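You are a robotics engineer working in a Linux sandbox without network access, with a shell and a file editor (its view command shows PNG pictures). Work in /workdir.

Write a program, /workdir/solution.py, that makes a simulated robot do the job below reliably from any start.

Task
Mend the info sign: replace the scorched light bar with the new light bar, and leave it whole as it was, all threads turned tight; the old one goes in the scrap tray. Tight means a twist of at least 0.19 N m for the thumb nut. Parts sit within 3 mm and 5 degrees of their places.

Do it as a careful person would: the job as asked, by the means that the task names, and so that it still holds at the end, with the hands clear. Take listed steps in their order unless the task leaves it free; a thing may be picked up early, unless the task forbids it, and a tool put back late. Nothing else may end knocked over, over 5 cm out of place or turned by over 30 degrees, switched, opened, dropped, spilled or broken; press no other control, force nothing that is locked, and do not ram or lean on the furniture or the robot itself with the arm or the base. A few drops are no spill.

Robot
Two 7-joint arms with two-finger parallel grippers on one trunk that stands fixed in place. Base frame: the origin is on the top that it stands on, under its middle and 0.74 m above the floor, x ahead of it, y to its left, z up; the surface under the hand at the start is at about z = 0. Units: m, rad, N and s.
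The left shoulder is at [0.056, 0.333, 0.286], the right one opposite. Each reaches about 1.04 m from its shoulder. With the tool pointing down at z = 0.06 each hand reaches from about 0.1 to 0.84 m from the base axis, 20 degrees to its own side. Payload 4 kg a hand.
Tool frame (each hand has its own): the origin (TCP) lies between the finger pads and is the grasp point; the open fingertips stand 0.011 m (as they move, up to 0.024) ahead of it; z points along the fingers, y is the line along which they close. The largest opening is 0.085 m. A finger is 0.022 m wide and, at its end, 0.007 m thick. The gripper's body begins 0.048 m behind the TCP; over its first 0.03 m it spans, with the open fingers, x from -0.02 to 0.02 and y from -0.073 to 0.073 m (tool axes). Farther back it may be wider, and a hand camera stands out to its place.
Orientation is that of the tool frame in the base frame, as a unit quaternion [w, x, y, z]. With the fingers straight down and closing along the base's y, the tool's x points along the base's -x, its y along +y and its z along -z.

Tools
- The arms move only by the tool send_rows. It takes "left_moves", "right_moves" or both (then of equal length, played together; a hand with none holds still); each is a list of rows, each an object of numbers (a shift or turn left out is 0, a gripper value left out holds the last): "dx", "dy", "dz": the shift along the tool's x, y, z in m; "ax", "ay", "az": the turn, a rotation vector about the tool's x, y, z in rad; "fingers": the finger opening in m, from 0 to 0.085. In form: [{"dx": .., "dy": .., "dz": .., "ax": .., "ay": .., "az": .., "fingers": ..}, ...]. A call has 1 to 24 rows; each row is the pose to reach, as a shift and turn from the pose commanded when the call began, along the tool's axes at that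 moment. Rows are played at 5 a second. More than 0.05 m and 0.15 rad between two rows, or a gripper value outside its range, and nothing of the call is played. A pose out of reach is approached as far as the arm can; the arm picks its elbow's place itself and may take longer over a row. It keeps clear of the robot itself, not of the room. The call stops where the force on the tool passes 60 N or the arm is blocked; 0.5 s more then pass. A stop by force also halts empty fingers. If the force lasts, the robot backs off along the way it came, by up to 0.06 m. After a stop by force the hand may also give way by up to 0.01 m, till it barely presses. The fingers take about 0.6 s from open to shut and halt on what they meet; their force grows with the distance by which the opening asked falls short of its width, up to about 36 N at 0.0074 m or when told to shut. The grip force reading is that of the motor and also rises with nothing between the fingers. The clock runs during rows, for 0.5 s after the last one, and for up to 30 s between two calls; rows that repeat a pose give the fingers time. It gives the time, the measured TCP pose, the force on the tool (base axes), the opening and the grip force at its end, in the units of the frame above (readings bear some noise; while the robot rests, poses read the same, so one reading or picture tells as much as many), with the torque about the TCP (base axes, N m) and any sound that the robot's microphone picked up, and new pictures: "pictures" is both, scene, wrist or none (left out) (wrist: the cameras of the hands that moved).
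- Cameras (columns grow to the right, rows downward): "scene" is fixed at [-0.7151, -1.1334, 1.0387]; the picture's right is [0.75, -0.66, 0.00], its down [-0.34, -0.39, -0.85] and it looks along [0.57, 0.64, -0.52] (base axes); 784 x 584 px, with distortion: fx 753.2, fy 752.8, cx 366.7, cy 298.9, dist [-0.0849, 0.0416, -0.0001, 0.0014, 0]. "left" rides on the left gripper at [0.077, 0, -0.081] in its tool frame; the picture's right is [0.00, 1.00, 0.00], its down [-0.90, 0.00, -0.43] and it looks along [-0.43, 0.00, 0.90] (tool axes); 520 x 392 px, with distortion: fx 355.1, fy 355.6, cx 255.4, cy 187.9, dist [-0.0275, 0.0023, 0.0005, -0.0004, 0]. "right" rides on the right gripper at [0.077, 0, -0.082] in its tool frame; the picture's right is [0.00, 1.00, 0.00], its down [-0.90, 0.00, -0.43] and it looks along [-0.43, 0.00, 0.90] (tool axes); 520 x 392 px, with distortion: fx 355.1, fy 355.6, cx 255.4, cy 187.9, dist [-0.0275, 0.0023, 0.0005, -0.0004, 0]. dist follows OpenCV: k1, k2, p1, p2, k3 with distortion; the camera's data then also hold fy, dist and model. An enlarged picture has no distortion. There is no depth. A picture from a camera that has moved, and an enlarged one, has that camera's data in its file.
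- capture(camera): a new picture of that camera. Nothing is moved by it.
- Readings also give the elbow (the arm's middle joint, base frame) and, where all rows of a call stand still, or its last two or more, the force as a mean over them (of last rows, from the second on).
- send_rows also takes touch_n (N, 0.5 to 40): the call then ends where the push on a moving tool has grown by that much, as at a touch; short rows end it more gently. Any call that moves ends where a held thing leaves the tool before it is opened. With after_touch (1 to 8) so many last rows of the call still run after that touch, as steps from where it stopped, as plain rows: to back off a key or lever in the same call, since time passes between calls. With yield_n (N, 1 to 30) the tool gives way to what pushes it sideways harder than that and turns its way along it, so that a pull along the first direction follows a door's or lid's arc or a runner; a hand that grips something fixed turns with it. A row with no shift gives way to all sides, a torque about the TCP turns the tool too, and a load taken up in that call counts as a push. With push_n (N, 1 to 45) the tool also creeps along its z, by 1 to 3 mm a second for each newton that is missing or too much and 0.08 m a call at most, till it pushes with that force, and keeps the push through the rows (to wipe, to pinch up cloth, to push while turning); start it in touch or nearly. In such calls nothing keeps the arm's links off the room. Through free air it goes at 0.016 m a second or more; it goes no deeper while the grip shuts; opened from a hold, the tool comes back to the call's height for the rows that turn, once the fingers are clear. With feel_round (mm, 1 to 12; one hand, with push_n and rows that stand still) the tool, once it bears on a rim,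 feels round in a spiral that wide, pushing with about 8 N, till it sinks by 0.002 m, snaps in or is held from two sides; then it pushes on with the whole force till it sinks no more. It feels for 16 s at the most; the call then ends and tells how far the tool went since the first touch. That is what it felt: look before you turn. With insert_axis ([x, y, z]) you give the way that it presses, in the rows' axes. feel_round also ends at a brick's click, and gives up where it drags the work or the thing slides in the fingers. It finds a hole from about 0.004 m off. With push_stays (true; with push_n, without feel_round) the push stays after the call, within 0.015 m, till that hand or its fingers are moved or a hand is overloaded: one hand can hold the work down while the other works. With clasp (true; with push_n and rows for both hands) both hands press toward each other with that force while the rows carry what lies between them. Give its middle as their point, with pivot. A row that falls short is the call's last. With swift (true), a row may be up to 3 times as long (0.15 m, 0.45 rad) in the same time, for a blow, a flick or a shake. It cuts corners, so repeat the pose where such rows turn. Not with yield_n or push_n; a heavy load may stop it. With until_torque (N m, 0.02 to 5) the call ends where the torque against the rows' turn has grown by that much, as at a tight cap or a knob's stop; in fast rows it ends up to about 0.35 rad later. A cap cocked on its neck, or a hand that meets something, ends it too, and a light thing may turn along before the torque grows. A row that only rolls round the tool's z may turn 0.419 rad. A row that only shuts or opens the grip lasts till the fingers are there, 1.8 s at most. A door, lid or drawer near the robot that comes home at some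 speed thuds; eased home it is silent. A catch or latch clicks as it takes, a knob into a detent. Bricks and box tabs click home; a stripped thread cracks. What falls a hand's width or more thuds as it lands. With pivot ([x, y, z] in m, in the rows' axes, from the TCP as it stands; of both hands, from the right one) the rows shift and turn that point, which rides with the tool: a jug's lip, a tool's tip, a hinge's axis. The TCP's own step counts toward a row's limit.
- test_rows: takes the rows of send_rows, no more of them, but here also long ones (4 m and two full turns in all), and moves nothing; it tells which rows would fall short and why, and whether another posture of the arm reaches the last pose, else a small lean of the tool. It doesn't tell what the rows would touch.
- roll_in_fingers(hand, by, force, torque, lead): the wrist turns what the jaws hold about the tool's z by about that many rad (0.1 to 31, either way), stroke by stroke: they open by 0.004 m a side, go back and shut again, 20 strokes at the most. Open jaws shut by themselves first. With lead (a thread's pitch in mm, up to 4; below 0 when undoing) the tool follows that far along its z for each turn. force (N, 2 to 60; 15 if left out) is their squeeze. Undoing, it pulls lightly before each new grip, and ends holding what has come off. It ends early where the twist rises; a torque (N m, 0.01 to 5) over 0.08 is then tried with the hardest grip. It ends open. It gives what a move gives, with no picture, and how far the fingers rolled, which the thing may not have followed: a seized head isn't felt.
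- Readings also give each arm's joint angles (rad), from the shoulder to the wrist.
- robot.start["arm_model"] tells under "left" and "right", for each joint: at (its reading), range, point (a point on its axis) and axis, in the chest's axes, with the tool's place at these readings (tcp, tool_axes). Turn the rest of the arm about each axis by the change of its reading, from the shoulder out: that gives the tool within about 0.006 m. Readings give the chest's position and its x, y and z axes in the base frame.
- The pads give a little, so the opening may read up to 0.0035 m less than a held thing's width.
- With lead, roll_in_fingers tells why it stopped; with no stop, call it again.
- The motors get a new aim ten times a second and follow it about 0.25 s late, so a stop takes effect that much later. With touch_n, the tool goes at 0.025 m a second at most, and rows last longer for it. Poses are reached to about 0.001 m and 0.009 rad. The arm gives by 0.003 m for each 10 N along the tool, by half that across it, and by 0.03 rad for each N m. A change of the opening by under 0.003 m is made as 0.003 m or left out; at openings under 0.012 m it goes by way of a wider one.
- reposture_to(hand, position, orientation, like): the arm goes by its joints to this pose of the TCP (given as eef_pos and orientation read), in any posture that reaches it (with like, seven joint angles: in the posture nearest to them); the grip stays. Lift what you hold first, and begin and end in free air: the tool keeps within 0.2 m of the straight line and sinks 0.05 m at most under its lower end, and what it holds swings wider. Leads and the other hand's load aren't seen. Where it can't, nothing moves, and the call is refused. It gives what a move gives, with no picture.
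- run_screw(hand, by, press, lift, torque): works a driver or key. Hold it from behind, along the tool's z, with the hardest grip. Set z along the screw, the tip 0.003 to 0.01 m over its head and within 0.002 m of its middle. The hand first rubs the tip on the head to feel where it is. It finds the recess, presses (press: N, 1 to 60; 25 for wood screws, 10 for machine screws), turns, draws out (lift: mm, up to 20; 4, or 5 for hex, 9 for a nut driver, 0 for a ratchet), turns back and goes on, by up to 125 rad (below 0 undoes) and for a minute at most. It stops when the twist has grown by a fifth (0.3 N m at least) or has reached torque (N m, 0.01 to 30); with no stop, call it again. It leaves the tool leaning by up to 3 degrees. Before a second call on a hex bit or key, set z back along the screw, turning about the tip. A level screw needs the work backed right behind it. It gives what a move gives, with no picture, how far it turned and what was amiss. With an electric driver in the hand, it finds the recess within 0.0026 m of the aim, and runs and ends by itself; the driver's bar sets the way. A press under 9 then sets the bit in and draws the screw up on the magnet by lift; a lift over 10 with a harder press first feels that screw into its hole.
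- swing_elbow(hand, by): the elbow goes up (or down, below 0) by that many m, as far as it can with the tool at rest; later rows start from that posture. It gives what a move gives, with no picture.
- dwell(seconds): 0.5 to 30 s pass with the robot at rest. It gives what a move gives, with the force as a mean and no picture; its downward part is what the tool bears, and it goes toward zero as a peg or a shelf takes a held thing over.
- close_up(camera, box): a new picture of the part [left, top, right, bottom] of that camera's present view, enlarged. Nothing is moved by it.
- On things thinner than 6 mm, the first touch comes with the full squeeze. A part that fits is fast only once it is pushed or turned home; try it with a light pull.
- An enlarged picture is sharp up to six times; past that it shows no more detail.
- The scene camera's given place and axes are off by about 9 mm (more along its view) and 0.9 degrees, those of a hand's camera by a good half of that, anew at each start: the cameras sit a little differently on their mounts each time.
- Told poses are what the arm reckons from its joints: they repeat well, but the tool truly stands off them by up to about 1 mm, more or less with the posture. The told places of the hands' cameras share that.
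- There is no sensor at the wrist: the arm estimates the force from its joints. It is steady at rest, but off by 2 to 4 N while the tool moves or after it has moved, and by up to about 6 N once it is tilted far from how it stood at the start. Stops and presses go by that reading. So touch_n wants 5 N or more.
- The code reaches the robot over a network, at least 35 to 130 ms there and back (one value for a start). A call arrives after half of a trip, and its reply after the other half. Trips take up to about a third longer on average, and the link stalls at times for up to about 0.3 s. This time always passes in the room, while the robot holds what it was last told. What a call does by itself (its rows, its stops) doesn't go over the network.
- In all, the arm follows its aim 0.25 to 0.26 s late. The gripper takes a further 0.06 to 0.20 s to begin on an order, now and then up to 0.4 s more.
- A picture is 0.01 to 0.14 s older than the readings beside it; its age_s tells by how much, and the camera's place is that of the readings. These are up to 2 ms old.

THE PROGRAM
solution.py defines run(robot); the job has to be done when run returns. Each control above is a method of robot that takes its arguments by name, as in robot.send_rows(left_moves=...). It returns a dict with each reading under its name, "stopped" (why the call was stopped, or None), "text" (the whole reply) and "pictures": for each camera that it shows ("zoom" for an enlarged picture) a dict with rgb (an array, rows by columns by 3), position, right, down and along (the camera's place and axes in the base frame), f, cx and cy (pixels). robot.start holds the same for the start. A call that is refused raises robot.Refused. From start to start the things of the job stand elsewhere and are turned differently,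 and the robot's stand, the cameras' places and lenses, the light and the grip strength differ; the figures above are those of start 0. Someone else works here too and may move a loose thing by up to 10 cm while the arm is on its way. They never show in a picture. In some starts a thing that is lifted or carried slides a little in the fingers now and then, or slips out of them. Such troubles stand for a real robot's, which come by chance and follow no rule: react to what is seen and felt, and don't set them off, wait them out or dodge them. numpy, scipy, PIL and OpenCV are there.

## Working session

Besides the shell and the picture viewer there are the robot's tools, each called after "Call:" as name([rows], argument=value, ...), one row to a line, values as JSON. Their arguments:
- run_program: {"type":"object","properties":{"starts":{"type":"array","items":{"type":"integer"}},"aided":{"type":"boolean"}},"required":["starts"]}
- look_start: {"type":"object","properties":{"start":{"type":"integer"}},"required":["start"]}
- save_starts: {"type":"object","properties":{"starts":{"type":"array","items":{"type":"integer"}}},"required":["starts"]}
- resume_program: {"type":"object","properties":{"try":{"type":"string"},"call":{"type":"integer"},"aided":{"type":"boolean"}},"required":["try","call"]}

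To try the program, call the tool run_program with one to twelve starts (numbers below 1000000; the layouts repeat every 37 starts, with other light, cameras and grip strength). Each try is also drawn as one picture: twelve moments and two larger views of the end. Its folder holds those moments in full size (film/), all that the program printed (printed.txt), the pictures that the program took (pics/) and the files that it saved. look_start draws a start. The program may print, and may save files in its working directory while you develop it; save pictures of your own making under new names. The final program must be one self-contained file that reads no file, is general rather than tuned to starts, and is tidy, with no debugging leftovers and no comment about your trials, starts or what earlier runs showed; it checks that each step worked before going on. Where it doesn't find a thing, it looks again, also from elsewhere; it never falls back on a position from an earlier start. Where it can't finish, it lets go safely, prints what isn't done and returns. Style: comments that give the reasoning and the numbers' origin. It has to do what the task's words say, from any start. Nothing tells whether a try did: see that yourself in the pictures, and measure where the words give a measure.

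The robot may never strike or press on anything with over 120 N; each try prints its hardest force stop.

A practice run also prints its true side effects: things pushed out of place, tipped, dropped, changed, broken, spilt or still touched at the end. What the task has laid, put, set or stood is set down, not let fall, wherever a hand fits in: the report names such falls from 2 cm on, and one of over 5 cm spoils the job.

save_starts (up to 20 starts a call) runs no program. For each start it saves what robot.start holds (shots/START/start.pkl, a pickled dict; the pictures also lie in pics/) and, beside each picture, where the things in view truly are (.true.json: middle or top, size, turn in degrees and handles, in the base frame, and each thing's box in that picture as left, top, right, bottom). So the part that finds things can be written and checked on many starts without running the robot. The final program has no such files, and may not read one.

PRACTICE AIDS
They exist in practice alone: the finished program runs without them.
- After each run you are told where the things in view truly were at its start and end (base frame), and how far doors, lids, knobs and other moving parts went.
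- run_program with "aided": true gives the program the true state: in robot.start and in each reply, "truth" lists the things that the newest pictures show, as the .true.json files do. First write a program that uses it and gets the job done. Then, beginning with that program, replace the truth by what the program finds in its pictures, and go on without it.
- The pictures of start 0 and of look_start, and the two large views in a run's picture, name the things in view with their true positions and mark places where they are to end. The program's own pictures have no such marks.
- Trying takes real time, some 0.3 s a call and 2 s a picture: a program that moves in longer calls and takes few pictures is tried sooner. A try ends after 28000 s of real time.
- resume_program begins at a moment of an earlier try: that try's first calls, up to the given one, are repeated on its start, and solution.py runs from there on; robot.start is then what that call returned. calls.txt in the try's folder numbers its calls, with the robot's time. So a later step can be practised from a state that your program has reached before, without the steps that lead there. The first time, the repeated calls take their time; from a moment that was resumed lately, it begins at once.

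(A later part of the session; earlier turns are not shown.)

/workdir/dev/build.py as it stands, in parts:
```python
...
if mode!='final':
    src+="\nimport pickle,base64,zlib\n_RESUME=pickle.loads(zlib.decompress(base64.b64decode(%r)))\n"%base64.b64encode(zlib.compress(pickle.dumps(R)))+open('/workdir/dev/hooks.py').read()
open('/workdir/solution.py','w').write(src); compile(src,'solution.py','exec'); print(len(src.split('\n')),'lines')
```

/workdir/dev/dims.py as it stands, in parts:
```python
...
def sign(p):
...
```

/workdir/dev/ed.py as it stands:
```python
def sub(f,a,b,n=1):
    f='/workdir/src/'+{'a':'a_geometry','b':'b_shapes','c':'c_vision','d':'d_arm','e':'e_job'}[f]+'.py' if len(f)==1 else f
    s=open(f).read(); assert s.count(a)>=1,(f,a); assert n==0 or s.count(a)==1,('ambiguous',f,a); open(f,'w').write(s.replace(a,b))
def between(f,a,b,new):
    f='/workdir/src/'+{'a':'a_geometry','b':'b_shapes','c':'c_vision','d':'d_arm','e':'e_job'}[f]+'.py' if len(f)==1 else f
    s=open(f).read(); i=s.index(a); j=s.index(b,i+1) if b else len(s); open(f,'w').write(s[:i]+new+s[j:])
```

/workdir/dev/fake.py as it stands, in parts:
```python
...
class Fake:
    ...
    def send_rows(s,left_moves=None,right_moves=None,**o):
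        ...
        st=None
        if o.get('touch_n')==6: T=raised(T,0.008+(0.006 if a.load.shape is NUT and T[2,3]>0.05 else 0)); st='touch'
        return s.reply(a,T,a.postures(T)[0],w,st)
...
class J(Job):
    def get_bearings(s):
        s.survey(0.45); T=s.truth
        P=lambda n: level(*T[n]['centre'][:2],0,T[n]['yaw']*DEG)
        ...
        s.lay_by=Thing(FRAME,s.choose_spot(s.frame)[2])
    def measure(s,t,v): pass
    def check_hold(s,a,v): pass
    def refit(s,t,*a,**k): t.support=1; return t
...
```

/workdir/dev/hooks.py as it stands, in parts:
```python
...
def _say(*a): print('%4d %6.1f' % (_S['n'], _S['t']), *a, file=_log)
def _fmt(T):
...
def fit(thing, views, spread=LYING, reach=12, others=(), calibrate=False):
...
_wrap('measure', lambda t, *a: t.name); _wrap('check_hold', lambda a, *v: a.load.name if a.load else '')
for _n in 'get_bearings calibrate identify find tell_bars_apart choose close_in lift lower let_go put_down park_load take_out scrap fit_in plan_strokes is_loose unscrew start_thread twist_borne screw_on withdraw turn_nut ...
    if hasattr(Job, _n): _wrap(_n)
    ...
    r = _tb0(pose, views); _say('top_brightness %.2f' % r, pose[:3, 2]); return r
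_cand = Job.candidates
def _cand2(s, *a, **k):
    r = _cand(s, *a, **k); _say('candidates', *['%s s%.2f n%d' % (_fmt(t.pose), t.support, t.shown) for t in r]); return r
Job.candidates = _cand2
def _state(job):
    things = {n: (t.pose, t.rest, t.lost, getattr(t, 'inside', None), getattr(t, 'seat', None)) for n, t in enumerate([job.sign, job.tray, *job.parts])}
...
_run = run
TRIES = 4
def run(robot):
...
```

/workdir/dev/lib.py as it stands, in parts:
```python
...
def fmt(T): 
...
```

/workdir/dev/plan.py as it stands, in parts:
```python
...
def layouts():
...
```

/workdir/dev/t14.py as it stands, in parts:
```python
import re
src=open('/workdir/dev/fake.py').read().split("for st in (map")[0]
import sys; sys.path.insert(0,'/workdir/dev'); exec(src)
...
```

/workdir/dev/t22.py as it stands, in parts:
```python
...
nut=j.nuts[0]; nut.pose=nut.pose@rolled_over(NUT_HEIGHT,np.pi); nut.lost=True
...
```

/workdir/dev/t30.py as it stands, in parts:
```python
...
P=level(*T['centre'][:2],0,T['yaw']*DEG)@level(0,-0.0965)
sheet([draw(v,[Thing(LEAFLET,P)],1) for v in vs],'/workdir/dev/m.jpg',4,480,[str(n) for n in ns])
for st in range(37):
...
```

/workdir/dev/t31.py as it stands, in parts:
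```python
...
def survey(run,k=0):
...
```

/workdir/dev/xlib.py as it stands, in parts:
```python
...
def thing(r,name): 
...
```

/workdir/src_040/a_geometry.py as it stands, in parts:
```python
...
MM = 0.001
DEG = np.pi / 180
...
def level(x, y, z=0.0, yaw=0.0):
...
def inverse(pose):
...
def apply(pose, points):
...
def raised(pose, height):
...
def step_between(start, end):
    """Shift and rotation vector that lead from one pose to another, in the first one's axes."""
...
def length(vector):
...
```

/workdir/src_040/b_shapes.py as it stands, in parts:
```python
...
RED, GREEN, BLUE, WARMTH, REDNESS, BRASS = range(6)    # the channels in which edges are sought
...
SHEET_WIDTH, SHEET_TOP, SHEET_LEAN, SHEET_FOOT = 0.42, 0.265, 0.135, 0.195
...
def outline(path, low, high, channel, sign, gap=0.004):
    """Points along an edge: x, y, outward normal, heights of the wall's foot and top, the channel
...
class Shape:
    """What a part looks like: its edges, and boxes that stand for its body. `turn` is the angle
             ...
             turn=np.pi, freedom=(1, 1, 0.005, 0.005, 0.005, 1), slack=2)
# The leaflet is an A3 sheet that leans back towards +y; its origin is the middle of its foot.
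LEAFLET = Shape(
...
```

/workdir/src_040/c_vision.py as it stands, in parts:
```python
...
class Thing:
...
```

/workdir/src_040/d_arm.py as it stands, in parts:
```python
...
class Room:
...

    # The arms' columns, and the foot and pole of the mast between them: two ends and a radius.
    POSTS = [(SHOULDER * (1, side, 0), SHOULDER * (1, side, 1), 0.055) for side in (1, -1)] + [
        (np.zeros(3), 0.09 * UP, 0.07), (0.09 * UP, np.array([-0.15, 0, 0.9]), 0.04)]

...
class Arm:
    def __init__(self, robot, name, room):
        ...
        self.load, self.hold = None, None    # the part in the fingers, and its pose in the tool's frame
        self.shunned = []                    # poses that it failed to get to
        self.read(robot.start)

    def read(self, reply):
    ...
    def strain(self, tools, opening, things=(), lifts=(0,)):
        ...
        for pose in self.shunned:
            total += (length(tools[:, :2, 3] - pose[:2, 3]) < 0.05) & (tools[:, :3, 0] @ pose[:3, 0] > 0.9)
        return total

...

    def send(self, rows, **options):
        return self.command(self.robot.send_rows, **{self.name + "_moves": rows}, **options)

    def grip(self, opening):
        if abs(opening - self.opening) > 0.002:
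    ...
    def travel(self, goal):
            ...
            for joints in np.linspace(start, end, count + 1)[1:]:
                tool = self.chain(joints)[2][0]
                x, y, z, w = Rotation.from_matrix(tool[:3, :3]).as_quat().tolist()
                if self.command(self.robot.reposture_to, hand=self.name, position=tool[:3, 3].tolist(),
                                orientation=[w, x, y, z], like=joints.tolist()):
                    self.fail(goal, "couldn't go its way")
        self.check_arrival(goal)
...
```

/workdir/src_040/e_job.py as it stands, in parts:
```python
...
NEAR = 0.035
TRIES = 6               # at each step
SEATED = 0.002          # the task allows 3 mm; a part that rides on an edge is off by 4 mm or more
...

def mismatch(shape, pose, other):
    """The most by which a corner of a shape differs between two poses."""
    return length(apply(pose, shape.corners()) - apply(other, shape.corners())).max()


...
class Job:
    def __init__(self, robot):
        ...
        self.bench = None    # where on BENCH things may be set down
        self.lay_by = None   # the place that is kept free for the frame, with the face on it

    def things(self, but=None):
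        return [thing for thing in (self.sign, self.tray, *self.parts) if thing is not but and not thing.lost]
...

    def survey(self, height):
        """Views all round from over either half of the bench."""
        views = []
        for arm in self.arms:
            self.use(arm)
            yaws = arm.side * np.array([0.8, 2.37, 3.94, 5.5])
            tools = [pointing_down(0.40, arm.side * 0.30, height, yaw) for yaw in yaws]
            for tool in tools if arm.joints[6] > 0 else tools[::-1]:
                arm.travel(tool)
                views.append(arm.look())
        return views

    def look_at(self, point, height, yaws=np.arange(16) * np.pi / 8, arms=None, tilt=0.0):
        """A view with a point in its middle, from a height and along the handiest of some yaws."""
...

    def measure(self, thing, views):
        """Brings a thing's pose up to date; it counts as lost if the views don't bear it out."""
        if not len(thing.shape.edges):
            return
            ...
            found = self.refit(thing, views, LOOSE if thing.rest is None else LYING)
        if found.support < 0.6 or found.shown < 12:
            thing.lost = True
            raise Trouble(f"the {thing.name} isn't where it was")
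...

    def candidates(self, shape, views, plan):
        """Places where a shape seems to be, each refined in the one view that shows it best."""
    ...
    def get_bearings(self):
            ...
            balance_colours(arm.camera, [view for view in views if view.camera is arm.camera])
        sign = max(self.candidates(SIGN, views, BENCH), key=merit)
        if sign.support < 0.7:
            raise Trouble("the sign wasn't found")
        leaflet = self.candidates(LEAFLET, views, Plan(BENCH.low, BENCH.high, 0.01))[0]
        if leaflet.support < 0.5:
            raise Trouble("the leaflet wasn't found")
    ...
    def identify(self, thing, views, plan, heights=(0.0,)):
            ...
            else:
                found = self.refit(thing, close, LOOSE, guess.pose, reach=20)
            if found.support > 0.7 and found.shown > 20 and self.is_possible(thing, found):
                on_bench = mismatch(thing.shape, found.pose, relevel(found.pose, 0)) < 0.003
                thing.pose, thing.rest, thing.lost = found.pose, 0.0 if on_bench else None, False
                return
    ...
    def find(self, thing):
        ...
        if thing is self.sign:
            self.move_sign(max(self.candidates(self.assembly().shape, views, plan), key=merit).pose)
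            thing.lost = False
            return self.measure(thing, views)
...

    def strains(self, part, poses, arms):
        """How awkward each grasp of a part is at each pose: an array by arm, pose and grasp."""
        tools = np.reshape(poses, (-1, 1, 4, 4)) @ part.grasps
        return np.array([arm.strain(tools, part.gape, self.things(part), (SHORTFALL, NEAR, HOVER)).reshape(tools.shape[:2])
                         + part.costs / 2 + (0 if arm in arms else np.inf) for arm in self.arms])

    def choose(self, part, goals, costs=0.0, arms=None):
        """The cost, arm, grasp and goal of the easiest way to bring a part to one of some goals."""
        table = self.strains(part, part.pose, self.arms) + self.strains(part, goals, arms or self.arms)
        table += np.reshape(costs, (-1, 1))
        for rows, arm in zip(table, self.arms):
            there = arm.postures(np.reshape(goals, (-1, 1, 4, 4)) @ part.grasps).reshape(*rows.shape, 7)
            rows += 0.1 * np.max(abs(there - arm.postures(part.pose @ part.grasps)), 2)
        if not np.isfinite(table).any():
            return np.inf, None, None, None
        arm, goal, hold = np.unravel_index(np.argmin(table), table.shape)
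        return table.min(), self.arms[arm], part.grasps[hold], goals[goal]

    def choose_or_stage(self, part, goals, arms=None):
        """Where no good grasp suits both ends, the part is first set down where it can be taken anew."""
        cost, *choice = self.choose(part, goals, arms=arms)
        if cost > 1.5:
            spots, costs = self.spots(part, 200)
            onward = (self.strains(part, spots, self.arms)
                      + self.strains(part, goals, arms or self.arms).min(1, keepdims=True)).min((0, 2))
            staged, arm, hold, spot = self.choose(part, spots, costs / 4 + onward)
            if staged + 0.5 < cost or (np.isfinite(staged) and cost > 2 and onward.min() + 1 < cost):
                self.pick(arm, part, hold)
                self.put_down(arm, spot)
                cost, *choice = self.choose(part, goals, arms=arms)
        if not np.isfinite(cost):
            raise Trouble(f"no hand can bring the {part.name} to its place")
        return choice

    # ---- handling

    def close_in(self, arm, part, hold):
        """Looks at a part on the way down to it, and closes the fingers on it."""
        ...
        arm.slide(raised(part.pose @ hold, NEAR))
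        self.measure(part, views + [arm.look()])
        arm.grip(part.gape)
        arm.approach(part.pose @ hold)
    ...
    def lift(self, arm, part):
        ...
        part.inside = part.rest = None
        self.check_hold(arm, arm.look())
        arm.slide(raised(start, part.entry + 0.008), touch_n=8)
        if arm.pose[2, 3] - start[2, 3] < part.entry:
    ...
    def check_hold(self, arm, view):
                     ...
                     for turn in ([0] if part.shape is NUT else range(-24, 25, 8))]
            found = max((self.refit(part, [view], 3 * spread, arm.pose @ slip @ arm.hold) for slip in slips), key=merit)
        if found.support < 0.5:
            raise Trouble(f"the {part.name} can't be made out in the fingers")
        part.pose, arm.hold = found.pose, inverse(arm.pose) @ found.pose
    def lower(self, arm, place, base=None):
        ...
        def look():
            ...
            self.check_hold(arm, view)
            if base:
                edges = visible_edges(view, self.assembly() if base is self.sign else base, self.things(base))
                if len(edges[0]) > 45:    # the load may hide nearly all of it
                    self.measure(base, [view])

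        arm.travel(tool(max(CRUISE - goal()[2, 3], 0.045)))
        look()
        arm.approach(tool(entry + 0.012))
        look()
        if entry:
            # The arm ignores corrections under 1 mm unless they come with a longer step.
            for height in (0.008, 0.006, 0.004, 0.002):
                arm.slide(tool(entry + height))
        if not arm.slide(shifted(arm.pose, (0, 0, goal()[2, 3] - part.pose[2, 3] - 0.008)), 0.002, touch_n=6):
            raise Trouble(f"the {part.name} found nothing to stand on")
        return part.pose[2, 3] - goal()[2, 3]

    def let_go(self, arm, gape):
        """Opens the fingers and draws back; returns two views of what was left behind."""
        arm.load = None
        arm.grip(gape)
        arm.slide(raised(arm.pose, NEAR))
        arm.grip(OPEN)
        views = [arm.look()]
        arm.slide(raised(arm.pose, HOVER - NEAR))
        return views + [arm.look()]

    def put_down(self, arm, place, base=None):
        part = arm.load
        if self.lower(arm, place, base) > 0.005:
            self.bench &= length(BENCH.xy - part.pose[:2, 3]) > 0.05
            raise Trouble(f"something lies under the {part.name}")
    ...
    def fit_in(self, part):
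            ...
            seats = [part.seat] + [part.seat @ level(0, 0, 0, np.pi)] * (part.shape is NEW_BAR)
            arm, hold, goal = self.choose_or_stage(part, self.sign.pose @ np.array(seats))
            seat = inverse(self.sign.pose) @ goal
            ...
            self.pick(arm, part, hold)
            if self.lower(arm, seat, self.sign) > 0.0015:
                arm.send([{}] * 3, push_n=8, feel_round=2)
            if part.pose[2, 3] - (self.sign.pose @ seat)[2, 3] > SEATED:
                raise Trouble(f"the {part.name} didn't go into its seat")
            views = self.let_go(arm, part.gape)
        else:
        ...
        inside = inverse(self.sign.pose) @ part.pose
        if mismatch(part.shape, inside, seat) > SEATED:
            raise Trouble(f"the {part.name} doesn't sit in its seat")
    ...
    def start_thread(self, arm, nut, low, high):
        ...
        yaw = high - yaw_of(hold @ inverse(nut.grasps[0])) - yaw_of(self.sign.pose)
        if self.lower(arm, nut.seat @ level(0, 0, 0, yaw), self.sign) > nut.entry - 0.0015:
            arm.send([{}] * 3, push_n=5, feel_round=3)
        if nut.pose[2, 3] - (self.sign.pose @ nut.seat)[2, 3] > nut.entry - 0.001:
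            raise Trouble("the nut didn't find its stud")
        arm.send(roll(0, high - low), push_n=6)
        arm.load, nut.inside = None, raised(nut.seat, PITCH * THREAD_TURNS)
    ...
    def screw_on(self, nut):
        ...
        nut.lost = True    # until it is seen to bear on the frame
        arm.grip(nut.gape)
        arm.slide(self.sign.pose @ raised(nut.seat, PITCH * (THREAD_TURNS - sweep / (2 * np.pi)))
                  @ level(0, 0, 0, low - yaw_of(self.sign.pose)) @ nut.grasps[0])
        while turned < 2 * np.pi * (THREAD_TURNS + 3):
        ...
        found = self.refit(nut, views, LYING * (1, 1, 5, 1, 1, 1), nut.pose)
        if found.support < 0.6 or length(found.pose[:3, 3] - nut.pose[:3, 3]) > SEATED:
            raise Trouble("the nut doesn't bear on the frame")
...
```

```bash
cd /workdir; cat > /tmp/p1.py <<'E'
import sys; sys.path.insert(0,'/workdir/dev')
from ed import *
# leaflet: both channels
between('b','# The leaflet is an A3 sheet',None,'''# The leaflet is an A3 sheet that leans back towards +y; its origin is the middle of its foot. It is
# brighter than all round it, but only its colour tells its edge from the lines printed on it.
SHEET_EDGES = np.vstack(
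    [outline([(-SHEET_WIDTH / 2, 0), (SHEET_WIDTH / 2, 0)], 0, 0, BLUE, 1, gap=0.01),
     outline([(SHEET_WIDTH / 2, SHEET_LEAN), (-SHEET_WIDTH / 2, SHEET_LEAN)], SHEET_TOP, SHEET_TOP,
             BLUE, 1, gap=0.01)]
    + [outline([(side * SHEET_WIDTH / 2, share * SHEET_LEAN + side * y) for y in (-MM, MM)],
               share * SHEET_TOP, share * SHEET_TOP, BLUE, 1)
       for side in (-1, 1) for share in np.linspace(0.02, 0.98, 25)])
LEAFLET = Shape([SHEET_EDGES, [(*edge[:6], WARMTH, -1) for edge in SHEET_EDGES]], [], slack=2)
''')
between('e','    def candidates(self','    def get_bearings','')
sub('e','''def mismatch(shape, pose, other):
    """The most by which a corner of a shape differs between two poses."""
    return length(apply(pose, shape.corners()) - apply(other, shape.corners())).max()
''','''def likeliest(shape, views, plan):
    """Where a big shape is. Each view is fitted alone, since the cameras may not be calibrated yet;
    the clearest gives the pose, and all of them the support."""
    places = []
    for pose in search(shape, views, plan):
        fits = [fit(Thing(shape, pose), [view], reach=8) for view in views]
        place = Thing(shape, max(fits, key=merit).pose)
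        place.shown = sum(one.shown for one in fits)
        place.support = sum(one.shown * one.support for one in fits) / max(place.shown, 1)
        places.append(place)
    return max(places, key=merit)


def same_way_round(pose, known):
    """Of a pose and its twin that is turned end for end, the one that is nearer to a known pose."""
    return pose @ level(0, 0, 0, np.pi * (pose[:3, 0] @ known[:3, 0] < 0))


def lies_at(shape, pose, place):
    """Whether a shape lies flat at a place. Sideways, a seat holds it closer than the cameras tell."""
    off = apply(pose, shape.corners()) - apply(place, shape.corners())
    return abs(off[:, 2]).max() < SEATED and length(off[:, :2]).max() < 2 * SEATED
''')
sub('e','''        sign = max(self.candidates(SIGN, views, BENCH), key=merit)
''','''        sign = likeliest(SIGN, views, BENCH)
''')
sub('e','''        leaflet = self.candidates(LEAFLET, views, Plan(BENCH.low, BENCH.high, 0.01))[0]
        if leaflet.support < 0.5:''','''        leaflet = likeliest(LEAFLET, views, Plan(BENCH.low, BENCH.high, 0.01))
        if leaflet.support < 0.55:''')
sub('e','''            self.move_sign(max(self.candidates(self.assembly().shape, views, plan), key=merit).pose)
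''','''            self.move_sign(same_way_round(likeliest(self.assembly().shape, views, plan).pose, thing.pose))
''')
sub('e','''                found = self.refit(thing, close, LOOSE, guess.pose, reach=20)
            if found.support > 0.7 and found.shown > 20 and self.is_possible(thing, found):
                on_bench = mismatch(thing.shape, found.pose, relevel(found.pose, 0)) < 0.003
''','''                start = guess.pose if thing is self.face else same_way_round(guess.pose, thing.pose)
                found = self.refit(thing, close, LOOSE, start, reach=20)
            if found.support > 0.7 and found.shown > 20 and self.is_possible(thing, found):
                on_bench = abs(apply(found.pose, thing.shape.corners())[:, 2] - thing.shape.corners()[:, 2]).max() < 0.003
''')
# survey from elsewhere
between('e','    def survey(self','    def look_at(self','''    def survey(self, height):
        """Views all round from over either half of the bench, each time from other places."""
        views, (ahead, first) = [], next(self.lookouts)
        for arm in self.arms:
            self.use(arm)
            yaws = arm.side * (first + np.arange(4) * np.pi / 2)
            tools = [pointing_down(ahead, arm.side * 0.30, height, yaw) for yaw in yaws]
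            for tool in tools if arm.joints[6] > 0 else tools[::-1]:
                arm.travel(tool)
                views.append(arm.look())
        return views

''')
sub('e','''        self.lay_by = None   # the place that is kept free for the frame, with the face on it
''','''        self.lay_by = None   # the place that is kept free for the frame, with the face on it
        self.lookouts = itertools.cycle([(0.40, 0.8), (0.47, 0.4), (0.33, 1.15)])    # x and first yaw
''')
# measure
sub('e','''    def measure(self, thing, views):
        """Brings a thing's pose up to date; it counts as lost if the views don't bear it out."""
''','''    def measure(self, thing, views, hampered=False):
        """Brings a thing's pose up to date; it counts as lost if the views don't bear it out. A view
        that is `hampered` by a load and its shadow counts only if it is clear one way or the other."""
''')
sub('e','''        if found.support < 0.6 or found.shown < 12:
            thing.lost''','''        if hampered and (found.shown < 45 or 0.45 < found.support < 0.7):
            return
        if found.support < 0.6 or found.shown < 12:
            thing.lost''')
# choosing
between('e','    def strains(self','    # ---- handling','''    def strains(self, part, poses, arms):
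        """How awkward each grasp of a part is at each pose: an array by arm, pose and grasp."""
        tools = np.reshape(poses, (-1, 1, 4, 4)) @ part.grasps
        table = [arm.strain(tools, part.gape, self.things(part), (SHORTFALL, NEAR, HOVER))
                 + (0 if arm in arms else np.inf) for arm in self.arms]
        return np.reshape(table, (2, *tools.shape[:2]))

    def choose(self, part, goals, costs=0.0, arms=None, care=1):
        """The cost, arm, grasp and goal of the easiest way to bring a part to one of some goals.
        `care` is how much it matters that the grasp is a sure one."""
        table = self.strains(part, part.pose, self.arms) + self.strains(part, goals, arms or self.arms)
        table += np.reshape(costs, (-1, 1)) + care * part.costs
        for rows, arm in zip(table, self.arms):
            there = arm.postures(np.reshape(goals, (-1, 1, 4, 4)) @ part.grasps).reshape(*rows.shape, 7)
            rows += 0.1 * np.max(abs(there - arm.postures(part.pose @ part.grasps)), 2)
        if not np.isfinite(table).any():
            return np.inf, None, None, None
        arm, goal, hold = np.unravel_index(np.argmin(table), table.shape)
        return table.min(), self.arms[arm], part.grasps[hold], goals[goal]

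    def choose_or_stage(self, part, goals, arms=None, care=1):
        """Where no good grasp suits both ends, the part is first set down where it can be taken anew."""
        cost, *choice = self.choose(part, goals, 0, arms, care)
        if cost > 1.5:
            spots, costs = self.spots(part, 200)
            at_goal = self.strains(part, goals, arms or self.arms).min(1, keepdims=True) + care * part.costs
            onward = (self.strains(part, spots, self.arms) + at_goal).min((0, 2))
            staged, arm, hold, spot = self.choose(part, spots, costs / 4 + onward)
            if staged + 0.5 < cost:
                self.pick(arm, part, hold)
                self.put_down(arm, spot)
                cost, *choice = self.choose(part, goals, 0, arms, care)
        if not np.isfinite(cost):
            raise Trouble(f"no hand can bring the {part.name} to its place")
        return choice

''')
sub('e','''        self.measure(part, views + [arm.look()])
        arm.grip(part.gape)''','''        self.measure(part, [arm.look()] + (views if part.rest is None else []))    # two views tell the height
        arm.grip(part.gape)''')
sub('e','''        self.check_hold(arm, arm.look())
        arm.slide(raised(start''','''        arm.slide(raised(start''')
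sub('e','''            found = max((self.refit(part, [view], 3 * spread, arm.pose @ slip @ arm.hold) for slip in slips), key=merit)
        if found.support < 0.5:
            raise''','''            slid = max((self.refit(part, [view], 3 * spread, arm.pose @ slip @ arm.hold) for slip in slips), key=merit)
            if slid.support > found.support + 0.15:    # among so many fits, one is a little better by chance
                found = slid
        if found.support < 0.5:
            part.lost = True
            raise''')
between('e','''            if base:
                edges = visible''','    def let_go','''            if base:
                self.measure(base, [view], hampered=True)

        arm.travel(tool(max(CRUISE - goal()[2, 3], 0.045)))
        if not part.lost:    # if it isn't known how it hangs, it is felt down all the way
            look()
            arm.approach(tool(entry + 0.012))
            look()
        if entry:
            # The arm ignores corrections under 1 mm unless they come with a longer step.
            for height in (0.008, 0.006, 0.004, 0.002):
                arm.slide(tool(entry + height))
        if not arm.slide(raised(arm.pose, goal()[2, 3] - part.pose[2, 3] - 0.015), 0.002, touch_n=6):
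            raise Trouble(f"the {part.name} found nothing to stand on")
        return part.pose[2, 3] - goal()[2, 3]

    def ease_in(self, arm, depth, force, radius):
        """Gets a load that rests on an edge down to a height over its seat: by a light push, which
        is enough on a chamfer, and else by feeling round."""
        part = arm.load
        for options in ({}, {"feel_round": radius}, None):
            if (inverse(self.sign.pose) @ part.pose)[2, 3] - part.seat[2, 3] < depth:
                return
            if options is None:
                raise Trouble(f"the {part.name} didn't go into its place")
            arm.send([{}] * 3, push_n=force, **options)

''')
sub('e','''        arm.grip(gape)
        arm.slide(raised(arm.pose, NEAR))''','''        arm.grip(gape)
        arm.settle()
        arm.slide(raised(arm.pose, NEAR))''')
sub('e','''        if self.lower(arm, place, base) > 0.005:
''','''        if self.lower(arm, place, base) > 0.005 and not part.lost:
''')
sub('e','''self.choose_or_stage(part, self.sign.pose @ np.array(seats))''','''self.choose_or_stage(part, self.sign.pose @ np.array(seats), care=4)''')
sub('e','''            if self.lower(arm, seat, self.sign) > 0.0015:
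                arm.send([{}] * 3, push_n=8, feel_round=2)
            if part.pose[2, 3] - (self.sign.pose @ seat)[2, 3] > SEATED:
                raise Trouble(f"the {part.name} didn't go into its seat")
''','''            self.lower(arm, seat, self.sign)
            self.ease_in(arm, SEATED, force=8, radius=2)
''')
sub('e','''        if mismatch(part.shape, inside, seat) > SEATED:''','''        if not lies_at(part.shape, inside, seat):''')
sub('e','''        if self.lower(arm, nut.seat @ level(0, 0, 0, yaw), self.sign) > nut.entry - 0.0015:
            arm.send([{}] * 3, push_n=5, feel_round=3)
        if nut.pose[2, 3] - (self.sign.pose @ nut.seat)[2, 3] > nut.entry - 0.001:
            raise Trouble("the nut didn't find its stud")
''','''        self.lower(arm, nut.seat @ level(0, 0, 0, yaw), self.sign)
        self.ease_in(arm, nut.entry - 0.0015, force=5, radius=3)
''')
sub('e','''        arm.grip(nut.gape)
        arm.slide(self.sign''','''        arm.grip(nut.gape)
        arm.settle()
        arm.slide(self.sign''')
sub('e','''        if found.support < 0.6 or length(found.pose[:3, 3] - nut.pose[:3, 3]) > SEATED:''','''        if found.support < 0.6 or not lies_at(NUT, found.pose, nut.pose):''')
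sub('e','TRIES = 6 ','TRIES = 8 ')
# arm
sub('d','''    # The arms' columns, and the foot and pole of the mast between them: two ends and a radius.
    POSTS = [(SHOULDER * (1, side, 0), SHOULDER * (1, side, 1), 0.055) for side in (1, -1)] + [
''','''    # The arms' columns, and the foot and pole of the mast between them: two ends and a radius. The
    # robot itself keeps a wider berth round the upper part of a column.
    POSTS = [(SHOULDER * (1, side, low), SHOULDER * (1, side, 1), radius)
             for side in (1, -1) for low, radius in ((0, 0.055), (0.5, 0.078))] + [
''')
sub('d','''            total += (length(tools[:, :2, 3] - pose[:2, 3]) < 0.05) & (tools[:, :3, 0] @ pose[:3, 0] > 0.9)
''','''            total += 2 * (length(tools[:, :2, 3] - pose[:2, 3]) < 0.05) * (tools[:, :3, 0] @ pose[:3, 0] > 0.9)
''')
sub('d','''        self.shunned = []                    # poses that it failed to get to
''','''        self.shunned = []                    # poses that it failed to get to
        self.pressed = False                 # whether a push has taken its aim off the tool
''')
sub('d','''    def send(self, rows, **options):
''','''    def send(self, rows, **options):
        self.pressed |= "push_n" in options
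''')
sub('d','''    def grip(self, opening):''','''    def reposture(self, tool, joints):
        self.pressed = False
        x, y, z, w = Rotation.from_matrix(tool[:3, :3]).as_quat().tolist()
        return self.command(self.robot.reposture_to, hand=self.name, position=tool[:3, 3].tolist(),
                            orientation=[w, x, y, z], like=joints.tolist())

    def settle(self):
        """A push leaves the aim some mm beside the tool, and rows count from the aim. Going to where
        the tool already is brings the two together."""
        if self.pressed:
            self.reposture(self.pose, self.joints)

    def grip(self, opening):''')
sub('d','''                tool = self.chain(joints)[2][0]
                x, y, z, w = Rotation.from_matrix(tool[:3, :3]).as_quat().tolist()
                if self.command(self.robot.reposture_to, hand=self.name, position=tool[:3, 3].tolist(),
                                orientation=[w, x, y, z], like=joints.tolist()):
''','''                if self.reposture(self.chain(joints)[2][0], joints):
''')
sub('/workdir/dev/hooks.py','''_cand = Job.candidates
def _cand2(s, *a, **k):
    r = _cand(s, *a, **k); _say('candidates', *['%s s%.2f n%d' % (_fmt(t.pose), t.support, t.shown) for t in r]); return r
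Job.candidates = _cand2
''','''_cand = likeliest
def likeliest(*a, **k):
    t = _cand(*a, **k); _say('likeliest', '%s s%.2f n%d' % (_fmt(t.pose), t.support, t.shown)); return t
''')
sub('/workdir/dev/hooks.py','lift lower let_go','lift lower ease_in let_go')
sub('/workdir/dev/hooks.py','TRIES = 4','TRIES = 6')
sub('/workdir/dev/fake.py','def measure(s,t,v): pass','def measure(s,t,v,hampered=False): pass')
sub('/workdir/dev/fake.py','T=raised(T,0.008+','T=raised(T,0.015+')
sub('/workdir/dev/fake.py','''        s.survey(0.45); T=s.truth''','''        [s.survey(0.45) for _ in range(3 if s.st==0 else 1)]; T=s.truth''')
E
python /tmp/p1.py && python dev/fake.py 2>&1 | cut -c1-330
```

```text
0 sim 910 cpu 3 LIMIT left [ 0.    0.15  0.    1.61 -0.    1.38  3.14] cal right (2, 3) c1.1 thumb:L sweep2.4 thumb:R c1.1 frame:L c0.2 face:L c1.1 scorc:R(t0) c0.9 new:R(t0) c0.2 face:L c0.5 frame:L c0.1 thumb:L sweep2.4 c0.2 thumb:R
1 sim 819 cpu 2 c1.9 thumb:L thumb:R c1.9 frame:R via1 c0.1 face:R via1 c1.0 scorc:R(t0) c1.0 new:L(t0) c0.1 face:R via1 c0.6 frame:R via1 c0.2 thumb:L c0.2 thumb:R
2 sim 856 cpu 2 c2.2 thumb:L via1 thumb:R c2.2 frame:L via1 c0.1 face:R via1 c0.6 scorc:R(t12) c1.2 new:L(t0) c0.1 face:R via1 c0.5 frame:L via1 c0.2 thumb:L c0.2 thumb:R
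3 sim 805 cpu 2 c2.0 thumb:L thumb:R c2.0 frame:L c0.1 face:L c1.0 scorc:R(t0) c1.1 new:L(t0) c0.1 face:L c0.6 frame:L c0.2 thumb:L c0.2 thumb:R
4 sim 776 cpu 4 c2.0 thumb:L thumb:L c2.0 frame:R via1 c0.2 face:R via1 c1.0 scorc:R(t0) c6.1 c2.6 new:R(t24) c1.0 new:R(t0) c0.2 face:R via1 c0.6 frame:R via1 c0.2 thumb:L c0.2 thumb:L
5 sim 247 cpu 1 cal right (2, 3) c1.7 thumb:L FAIL take off a thumb nut: no hand has room to turn the nut
6 sim 838 cpu 2 c1.7 thumb:L sweep2.4 via1 thumb:R c1.7 frame:L c0.1 face:R c1.3 scorc:R(t12) via1 c1.4 new:L(t0) c0.1 face:R c0.5 frame:L c0.2 thumb:L sweep2.4 c0.2 thumb:R
7 sim 759 cpu 2 c1.6 thumb:L thumb:R c1.6 frame:L c0.2 face:L c1.0 scorc:R(t0) c1.0 new:L(t0) c0.2 face:L c0.6 frame:L c0.2 thumb:L c0.2 thumb:R
8 sim 783 cpu 2 via1 c2.4 via1 thumb:L thumb:L c2.4 frame:R c0.5 face:R via1 c0.5 scorc:R(t12) c0.5 new:R(t0) c0.5 face:R c0.6 frame:R c0.2 via1 thumb:L c0.2 thumb:L
9 sim 782 cpu 2 LIMIT left [0.06 0.19 0.   1.56 0.   1.39 3.08] cal right (2, 3) c1.6 thumb:L sweep3.2 thumb:R c1.6 frame:L c0.1 face:L c1.0 scorc:R(t0) c1.0 new:L(t0) c0.1 face:L c0.5 frame:L c0.1 thumb:L sweep3.2 c0.2 thumb:R
10 sim 764 cpu 3 c1.3 thumb:L thumb:L c1.3 frame:L c0.1 face:L c1.0 scorc:R(t0) c1.2 new:R(t0) c0.1 face:L c0.5 frame:L c0.2 thumb:L c0.2 thumb:L
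11 sim 842 cpu 4 cal left (2, 3) via1 c1.6 via1 thumb:L via1 thumb:R c1.6 frame:R c0.1 face:R via1 c0.5 scorc:L(t12) via1 c4.2 c1.5 new:L(t24) c0.2 via1 new:R(t0) c0.1 face:R c0.5 frame:R c0.1 via1 thumb:L c0.2 thumb:R
12 sim 804 cpu 5 c1.5 thumb:R thumb:L c1.6 frame:L c0.1 face:R c1.1 scorc:R(t0) c2.3 c1.8 new:R(t12) c1.2 new:R(t0) c0.1 face:R c0.5 frame:L c0.1 thumb:R c0.2 thumb:L
13 sim 803 cpu 2 LIMIT left [0.03 0.17 0.   1.59 0.   1.38 3.11] c2.5 thumb:R thumb:L c2.5 frame:R via1 c0.2 face:R via1 c1.0 scorc:L(t0) c1.0 new:L(t0) c0.2 face:R via1 c0.6 frame:R via1 c0.2 thumb:R c0.2 thumb:L
14 sim 778 cpu 3 c1.6 thumb:R thumb:L c1.6 frame:L c0.1 face:L c0.6 scorc:R(t12) c0.2 new:L(t0) c0.1 face:L c0.5 frame:L c0.1 thumb:R c0.2 thumb:L
15 sim 763 cpu 2 c2.0 thumb:L thumb:L c2.0 frame:R via1 c0.2 face:R via1 c1.4 scorc:R(t12) c1.2 new:R(t0) c0.2 face:R via1 c0.6 via1 frame:R via1 c0.2 via1 thumb:L c0.2 thumb:L
16 sim 768 cpu 2 cal right (2, 3) c1.8 thumb:L thumb:L c1.8 frame:L c0.1 face:L c1.0 scorc:R(t0) c1.0 new:L(t0) c0.1 face:L c0.5 frame:L c0.2 thumb:L c0.2 thumb:L
17 sim 788 cpu 3 c1.6 thumb:L thumb:R c1.6 frame:L c0.1 face:R c0.2 scorc:R(t0) c1.0 new:L(t10) c0.1 face:R c0.5 frame:L c0.1 thumb:L c0.1 thumb:R
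18 sim 775 cpu 5 c2.0 sweep2.4 thumb:L thumb:L c2.0 frame:R via1 c0.4 face:R via1 c1.2 scorc:R(t12) c1.8 c1.4 new:R(t0) c0.4 face:R via1 c0.6 via1 frame:R via1 sweep2.4 c0.2 via1 thumb:L c0.2 thumb:L
19 sim 809 cpu 3 c1.8 thumb:L thumb:L c1.8 frame:R via1 c0.2 face:R via1 c1.0 scorc:R(t0) c1.0 new:L(t0) c0.2 face:R via1 c0.6 via1 frame:R via1 c0.2 thumb:L c0.2 thumb:L
20 sim 823 cpu 2 cal right (2, 3) c1.8 thumb:R thumb:L c1.8 frame:L c0.2 face:L c0.2 scorc:L(t0) c0.6 new:L(t0) c0.2 face:L c0.6 frame:L c0.2 thumb:R c0.2 thumb:L
21 sim 763 cpu 5 cal left (2, 3) c1.3 thumb:R thumb:L c1.4 frame:L c0.1 face:L c1.6 c1.2 scorc:R(t12) c2.2 c2.0 new:R(t0) c0.1 face:L c0.6 frame:L c0.2 thumb:R c0.2 thumb:L
22 sim 768 cpu 2 c1.3 thumb:L thumb:L c1.3 frame:L c0.2 face:L c1.0 via1 scorc:R(t0) via1 c1.3 new:R(t0) c0.2 face:L c0.6 frame:L c0.2 thumb:L c0.1 thumb:L
23 sim 758 cpu 2 c1.8 thumb:L thumb:L c1.8 frame:L c0.1 face:R via1 c0.2 scorc:R(t0) c1.3 new:R(t12) c0.1 face:R c0.5 frame:L c0.1 thumb:L c0.2 thumb:L
24 sim 733 cpu 2 cal right (2, 3) c1.8 thumb:L thumb:L c1.8 frame:L c0.1 face:L c1.0 scorc:R(t0) c1.1 new:L(t0) c0.1 face:L c0.5 frame:L c0.2 thumb:L c0.2 thumb:L
25 sim 836 cpu 4 c1.3 thumb:R thumb:L c1.3 frame:L c0.1 face:L c1.0 scorc:R(t0) cinf c5.6 new:L(t40) c1.0 via1 new:R(t0) c0.1 face:L c0.5 frame:L c0.2 thumb:R c0.4 thumb:L
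26 sim 775 cpu 3 c1.3 thumb:L thumb:L c1.3 frame:L c0.1 face:L c0.2 scorc:R(t0) c1.0 new:L(t0) c0.1 face:L c0.6 frame:L c0.1 thumb:L c0.2 thumb:L
27 sim 812 cpu 4 c2.4 thumb:L thumb:L c2.4 frame:L c0.6 face:L c1.0 scorc:R(t0) c2.4 c1.2 new:L(t0) c1.0 new:R(t0) c0.6 face:L c0.6 frame:L c0.2 thumb:L c0.5 thumb:L
28 sim 824 cpu 3 c1.9 thumb:L thumb:R c1.9 frame:R via1 c0.1 face:R via1 c1.0 scorc:R(t0) c1.0 new:L(t0) c0.1 face:R via1 c0.6 frame:R via1 c0.1 thumb:L c0.2 thumb:R
29 sim 799 cpu 4 c1.7 sweep2.4 thumb:L thumb:L c1.7 frame:R c0.1 face:R c0.2 scorc:R(t0) c2.6 c1.1 new:R(t12) c0.3 new:R(t0) c0.1 face:R c0.6 frame:R sweep2.4 c0.2 thumb:L c0.1 thumb:L
30 sim 832 cpu 3 c1.9 thumb:L thumb:R c1.9 frame:R via1 c0.1 face:R via1 c1.0 scorc:R(t0) c0.9 new:L(t0) c0.1 face:R via1 c0.6 frame:R via1 c0.2 thumb:L c0.3 thumb:R
31 sim 789 cpu 2 LIMIT left [0.08 0.22 0.   1.6  0.   1.32 3.06] LIMIT left [0.08 0.21 0.   1.54 0.   1.39 3.06] cal right (2, 3) c1.6 thumb:L thumb:L c1.6 frame:L via1 c0.1 face:L via1 c1.0 scorc:R(t0) c1.0 new:L(t0) c0.1 face:L via1 c0.5 frame:L via1 c0.2 thumb:L c0.2 thumb:L
32 sim 777 cpu 3 c1.8 thumb:L thumb:L c1.8 frame:R via1 c0.1 face:R via1 c0.2 scorc:R(t0) c0.2 new:L(t0) c0.1 face:R via1 c0.6 frame:R via1 c0.1 thumb:L c0.1 thumb:L
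33 sim 806 cpu 2 cal right (2, 3) c1.7 thumb:L thumb:R c1.7 frame:L c0.1 face:L c0.9 scorc:R(t0) c1.2 new:L(t0) c0.1 face:L c0.5 frame:L c0.2 thumb:L c0.4 thumb:R
34 sim 850 cpu 2 LIMIT left [0.07 0.23 0.   1.7  0.   1.21 3.08] LIMIT left [0.07 0.21 0.   1.63 0.   1.3  3.08] LIMIT left [0.07 0.19 0.   1.56 0.   1.39 3.08] c1.7 thumb:R thumb:L c1.7 frame:L c0.2 face:L c1.0 scorc:R(t0) c1.5 new:L(t0) c0.2 face:L c0.6 frame:L c0.2 thumb:R c0.2 thumb:L
35 sim 806 cpu 2 c2.1 thumb:L sweep2.4 thumb:R c2.1 frame:L c0.1 face:R c0.2 scorc:R(t0) c0.2 new:L(t0) c0.1 face:R c0.5 frame:L c0.2 thumb:L sweep2.4 c0.2 thumb:R
36 sim 835 cpu 5 cal right (2, 3) c2.1 thumb:R thumb:L c2.1 frame:R via1 c0.1 face:R via1 c1.0 scorc:R(t0) c2.5 c1.2 new:L(t0) c1.0 new:R(t0) c0.1 face:R via1 c0.6 via1 frame:R via1 c0.2 thumb:R c0.2 thumb:L
```

```bash
cd /workdir; cat > dev/t34.py <<'E'
from lib import *
from plan import layouts
LAY=layouts(); np.set_printoptions(precision=0,suppress=True,linewidth=220)
rows=[]
for st in range(37):
    T=LAY[st][1]; P=level(*T['sign housing']['centre'][:2],0,T['sign housing']['yaw']*DEG)
    nuts=apply(P,[(0.145,0,0),(-0.145,0,0)])[:,:2]
    d=min(length(n-SHOULDER[:2]*(1,s)) for n in nuts for s in (1,-1)); m=length(nuts).min()
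    b=T.get('new light bar'); db=min(length(np.array(b['centre'][:2])-SHOULDER[:2]*(1,s)) for s in (1,-1)) if b else 0
    rows.append((round(d*1000),round(m*1000),round(db*1000),st,fmt(P)))
for r in sorted(rows): print(r)
E
python dev/t34.py; cat runs/040_start5/calls.txt | head -3; ls dev/*.exp dev/exp* 2>/dev/null
```

```text
(128, 354, 194, 5, '(305.0 221.0 0.0 | 0.00 -0.00 -34.00)')
(157, 332, 335, 0, '(325.0 187.0 0.0 | 0.00 -0.00 -32.00)')
(170, 290, 250, 18, '(245.0 -98.0 0.0 | 0.00 0.00 -107.00)')
(170, 328, 217, 9, '(342.0 190.0 0.0 | 0.00 -0.00 -25.00)')
(186, 242, 209, 29, '(266.0 -72.0 0.0 | 0.00 0.00 -134.00)')
(190, 223, 183, 35, '(264.0 72.0 0.0 | 0.00 -0.00 -39.00)')
(198, 252, 309, 15, '(257.0 -50.0 0.0 | 0.00 0.00 -121.00)')
(210, 216, 276, 22, '(268.0 -48.0 0.0 | 0.00 0.00 -138.00)')
(213, 252, 358, 8, '(259.0 -134.0 0.0 | 0.00 -0.00 -87.00)')
(216, 286, 140, 4, '(271.0 -49.0 0.0 | 0.00 0.00 -111.00)')
(254, 277, 176, 36, '(310.0 270.0 0.0 | 0.00 0.00 -121.00)')
(260, 444, 136, 33, '(396.0 185.0 0.0 | 0.00 -0.00 -58.00)')
(273, 237, 237, 27, '(283.0 176.0 0.0 | 0.00 0.00 -110.00)')
(279, 379, 160, 30, '(368.0 79.0 0.0 | 0.00 -0.00 -68.00)')
(288, 188, 153, 34, '(306.0 130.0 0.0 | 0.00 0.00 -154.00)')
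(290, 264, 220, 20, '(363.0 186.0 0.0 | 0.00 0.00 -146.00)')
(297, 254, 204, 7, '(301.0 121.0 0.0 | 0.00 0.00 -109.00)')
(302, 382, 145, 1, '(369.0 125.0 0.0 | 0.00 -0.00 -85.00)')
(304, 321, 162, 3, '(337.0 112.0 0.0 | 0.00 0.00 -97.00)')
(307, 325, 177, 19, '(339.0 5.0 0.0 | 0.00 0.00 -107.00)')
(313, 403, 212, 28, '(380.0 97.0 0.0 | 0.00 -0.00 -82.00)')
(314, 118, 273, 6, '(245.0 -45.0 0.0 | 0.00 -0.00 -27.00)')
(317, 217, 168, 13, '(296.0 168.0 0.0 | 0.00 0.00 -126.00)')
(318, 355, 117, 2, '(340.0 6.0 0.0 | 0.00 -0.00 -83.00)')
(322, 219, 215, 12, '(334.0 -128.0 0.0 | 0.00 -0.00 -34.00)')
(324, 322, 211, 16, '(352.0 152.0 0.0 | 0.00 0.00 -102.00)')
(325, 167, 177, 17, '(281.0 -65.0 0.0 | 0.00 -0.00 -37.00)')
(330, 390, 196, 26, '(420.0 -46.0 0.0 | 0.00 0.00 -119.00)')
(334, 286, 279, 21, '(335.0 -208.0 0.0 | 0.00 -0.00 -66.00)')
(339, 197, 0, 10, '(288.0 -102.0 0.0 | 0.00 -0.00 -51.00)')
(348, 235, 124, 25, '(313.0 -103.0 0.0 | 0.00 -0.00 -57.00)')
(350, 308, 238, 23, '(358.0 -58.0 0.0 | 0.00 -0.00 -66.00)')
(354, 413, 192, 24, '(411.0 208.0 0.0 | 0.00 0.00 -91.00)')
(372, 500, 724, 11, '(473.0 -125.0 0.0 | 0.00 -0.00 71.00)')
(385, 399, 295, 31, '(421.0 156.0 0.0 | 0.00 0.00 -99.00)')
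(393, 361, 167, 32, '(404.0 67.0 0.0 | 0.00 0.00 -110.00)')
(403, 415, 230, 14, '(432.0 -92.0 0.0 | 0.00 -0.00 -82.00)')
1 3.4 s reposture_to
2 6.6 s reposture_to
3 7.5 s send_rows
```

```bash
cd /workdir; cat > /tmp/e1.py <<'E'
L,R=job.arms
L.rest(); R.rest()
col=np.array([0.06,0.33]); 
for ang in (-13,-45):
  u=np.array([np.cos(ang*DEG),np.sin(ang*DEG)])
  for yaw in (np.pi+ang*DEG-2*np.pi, ):
    P=lambda d,z=0.18,yaw=yaw: pointing_down(*(col+d*u),z,yaw)
    R.travel(P(0.16))
    for d in (0.135,0.128,0.124,0.12,0.116,0.11,0.10):
        w=step_between(R.pose,P(d)); r=R.robot.r.test_rows(right_moves=[dict(zip(ROW_KEYS,w.tolist()))]); _say('test',ang,d,r['text'][:300].replace('\n',' | '))
    for d in (0.135,0.128,0.124,0.12,0.116,0.11):
        w=step_between(R.pose,P(d)); R.send([dict(zip(ROW_KEYS,w.tolist()))],touch_n=8); _say('went',d,length(R.pose[:2,3]-col))
    R.slide(P(0.16))
R.rest()
E
sed -i 's/((0, 0.055), (0.5, 0.078))/((0, 0.055), (0.5, 0.072))/' src/d_arm.py
EXP=/tmp/e1.py python dev/build.py resume 040_start5 2 1
```

```text
resume 040_start5 call 68
1862 lines
```

Call:
resume_program(try="040_start5", call=68, aided=true)

```text
start 5: the program ran to its end; ended at 235 s after 37 calls; force stops 0; side effects: none; picture: runs/041_start5/film.png
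truly, at the start (base frame, m): sign housing middle [0.305, 0.221, 0.027], turned -34.0 degrees; new light bar middle [0.113, -0.143, 0.008], turned 148.0 degrees; sign face middle [0.305, 0.221, 0.047], turned -34.0 degrees; sign frame middle [0.305, 0.221, 0.047], turned -34.0 degrees; thumb nut middle [0.185, 0.303, 0.053], turned -34.0 degrees; thumb nut middle [0.425, 0.14, 0.053], turned -34.0 degrees; scrap top [0.394, -0.181, 0.004], turned -172.0 degrees; scrap tray middle [0.394, -0.181, 0.014], turned -172.0 degrees; repair leaflet middle [0.684, 0.028, 0.133], turned -101.0 degrees
truly, at the end (base frame, m): sign housing middle [0.305, 0.221, 0.027], turned -34.0 degrees; new light bar middle [0.113, -0.143, 0.008], turned 148.0 degrees; sign face middle [0.305, 0.221, 0.047], turned -34.0 degrees; sign frame middle [0.305, 0.221, 0.047], turned -34.0 degrees; thumb nut middle [0.185, 0.303, 0.053], turned -34.0 degrees; thumb nut middle [0.425, 0.14, 0.053], turned -34.0 degrees; scrap top [0.394, -0.181, 0.004], turned -172.0 degrees
The sign is mended.
```

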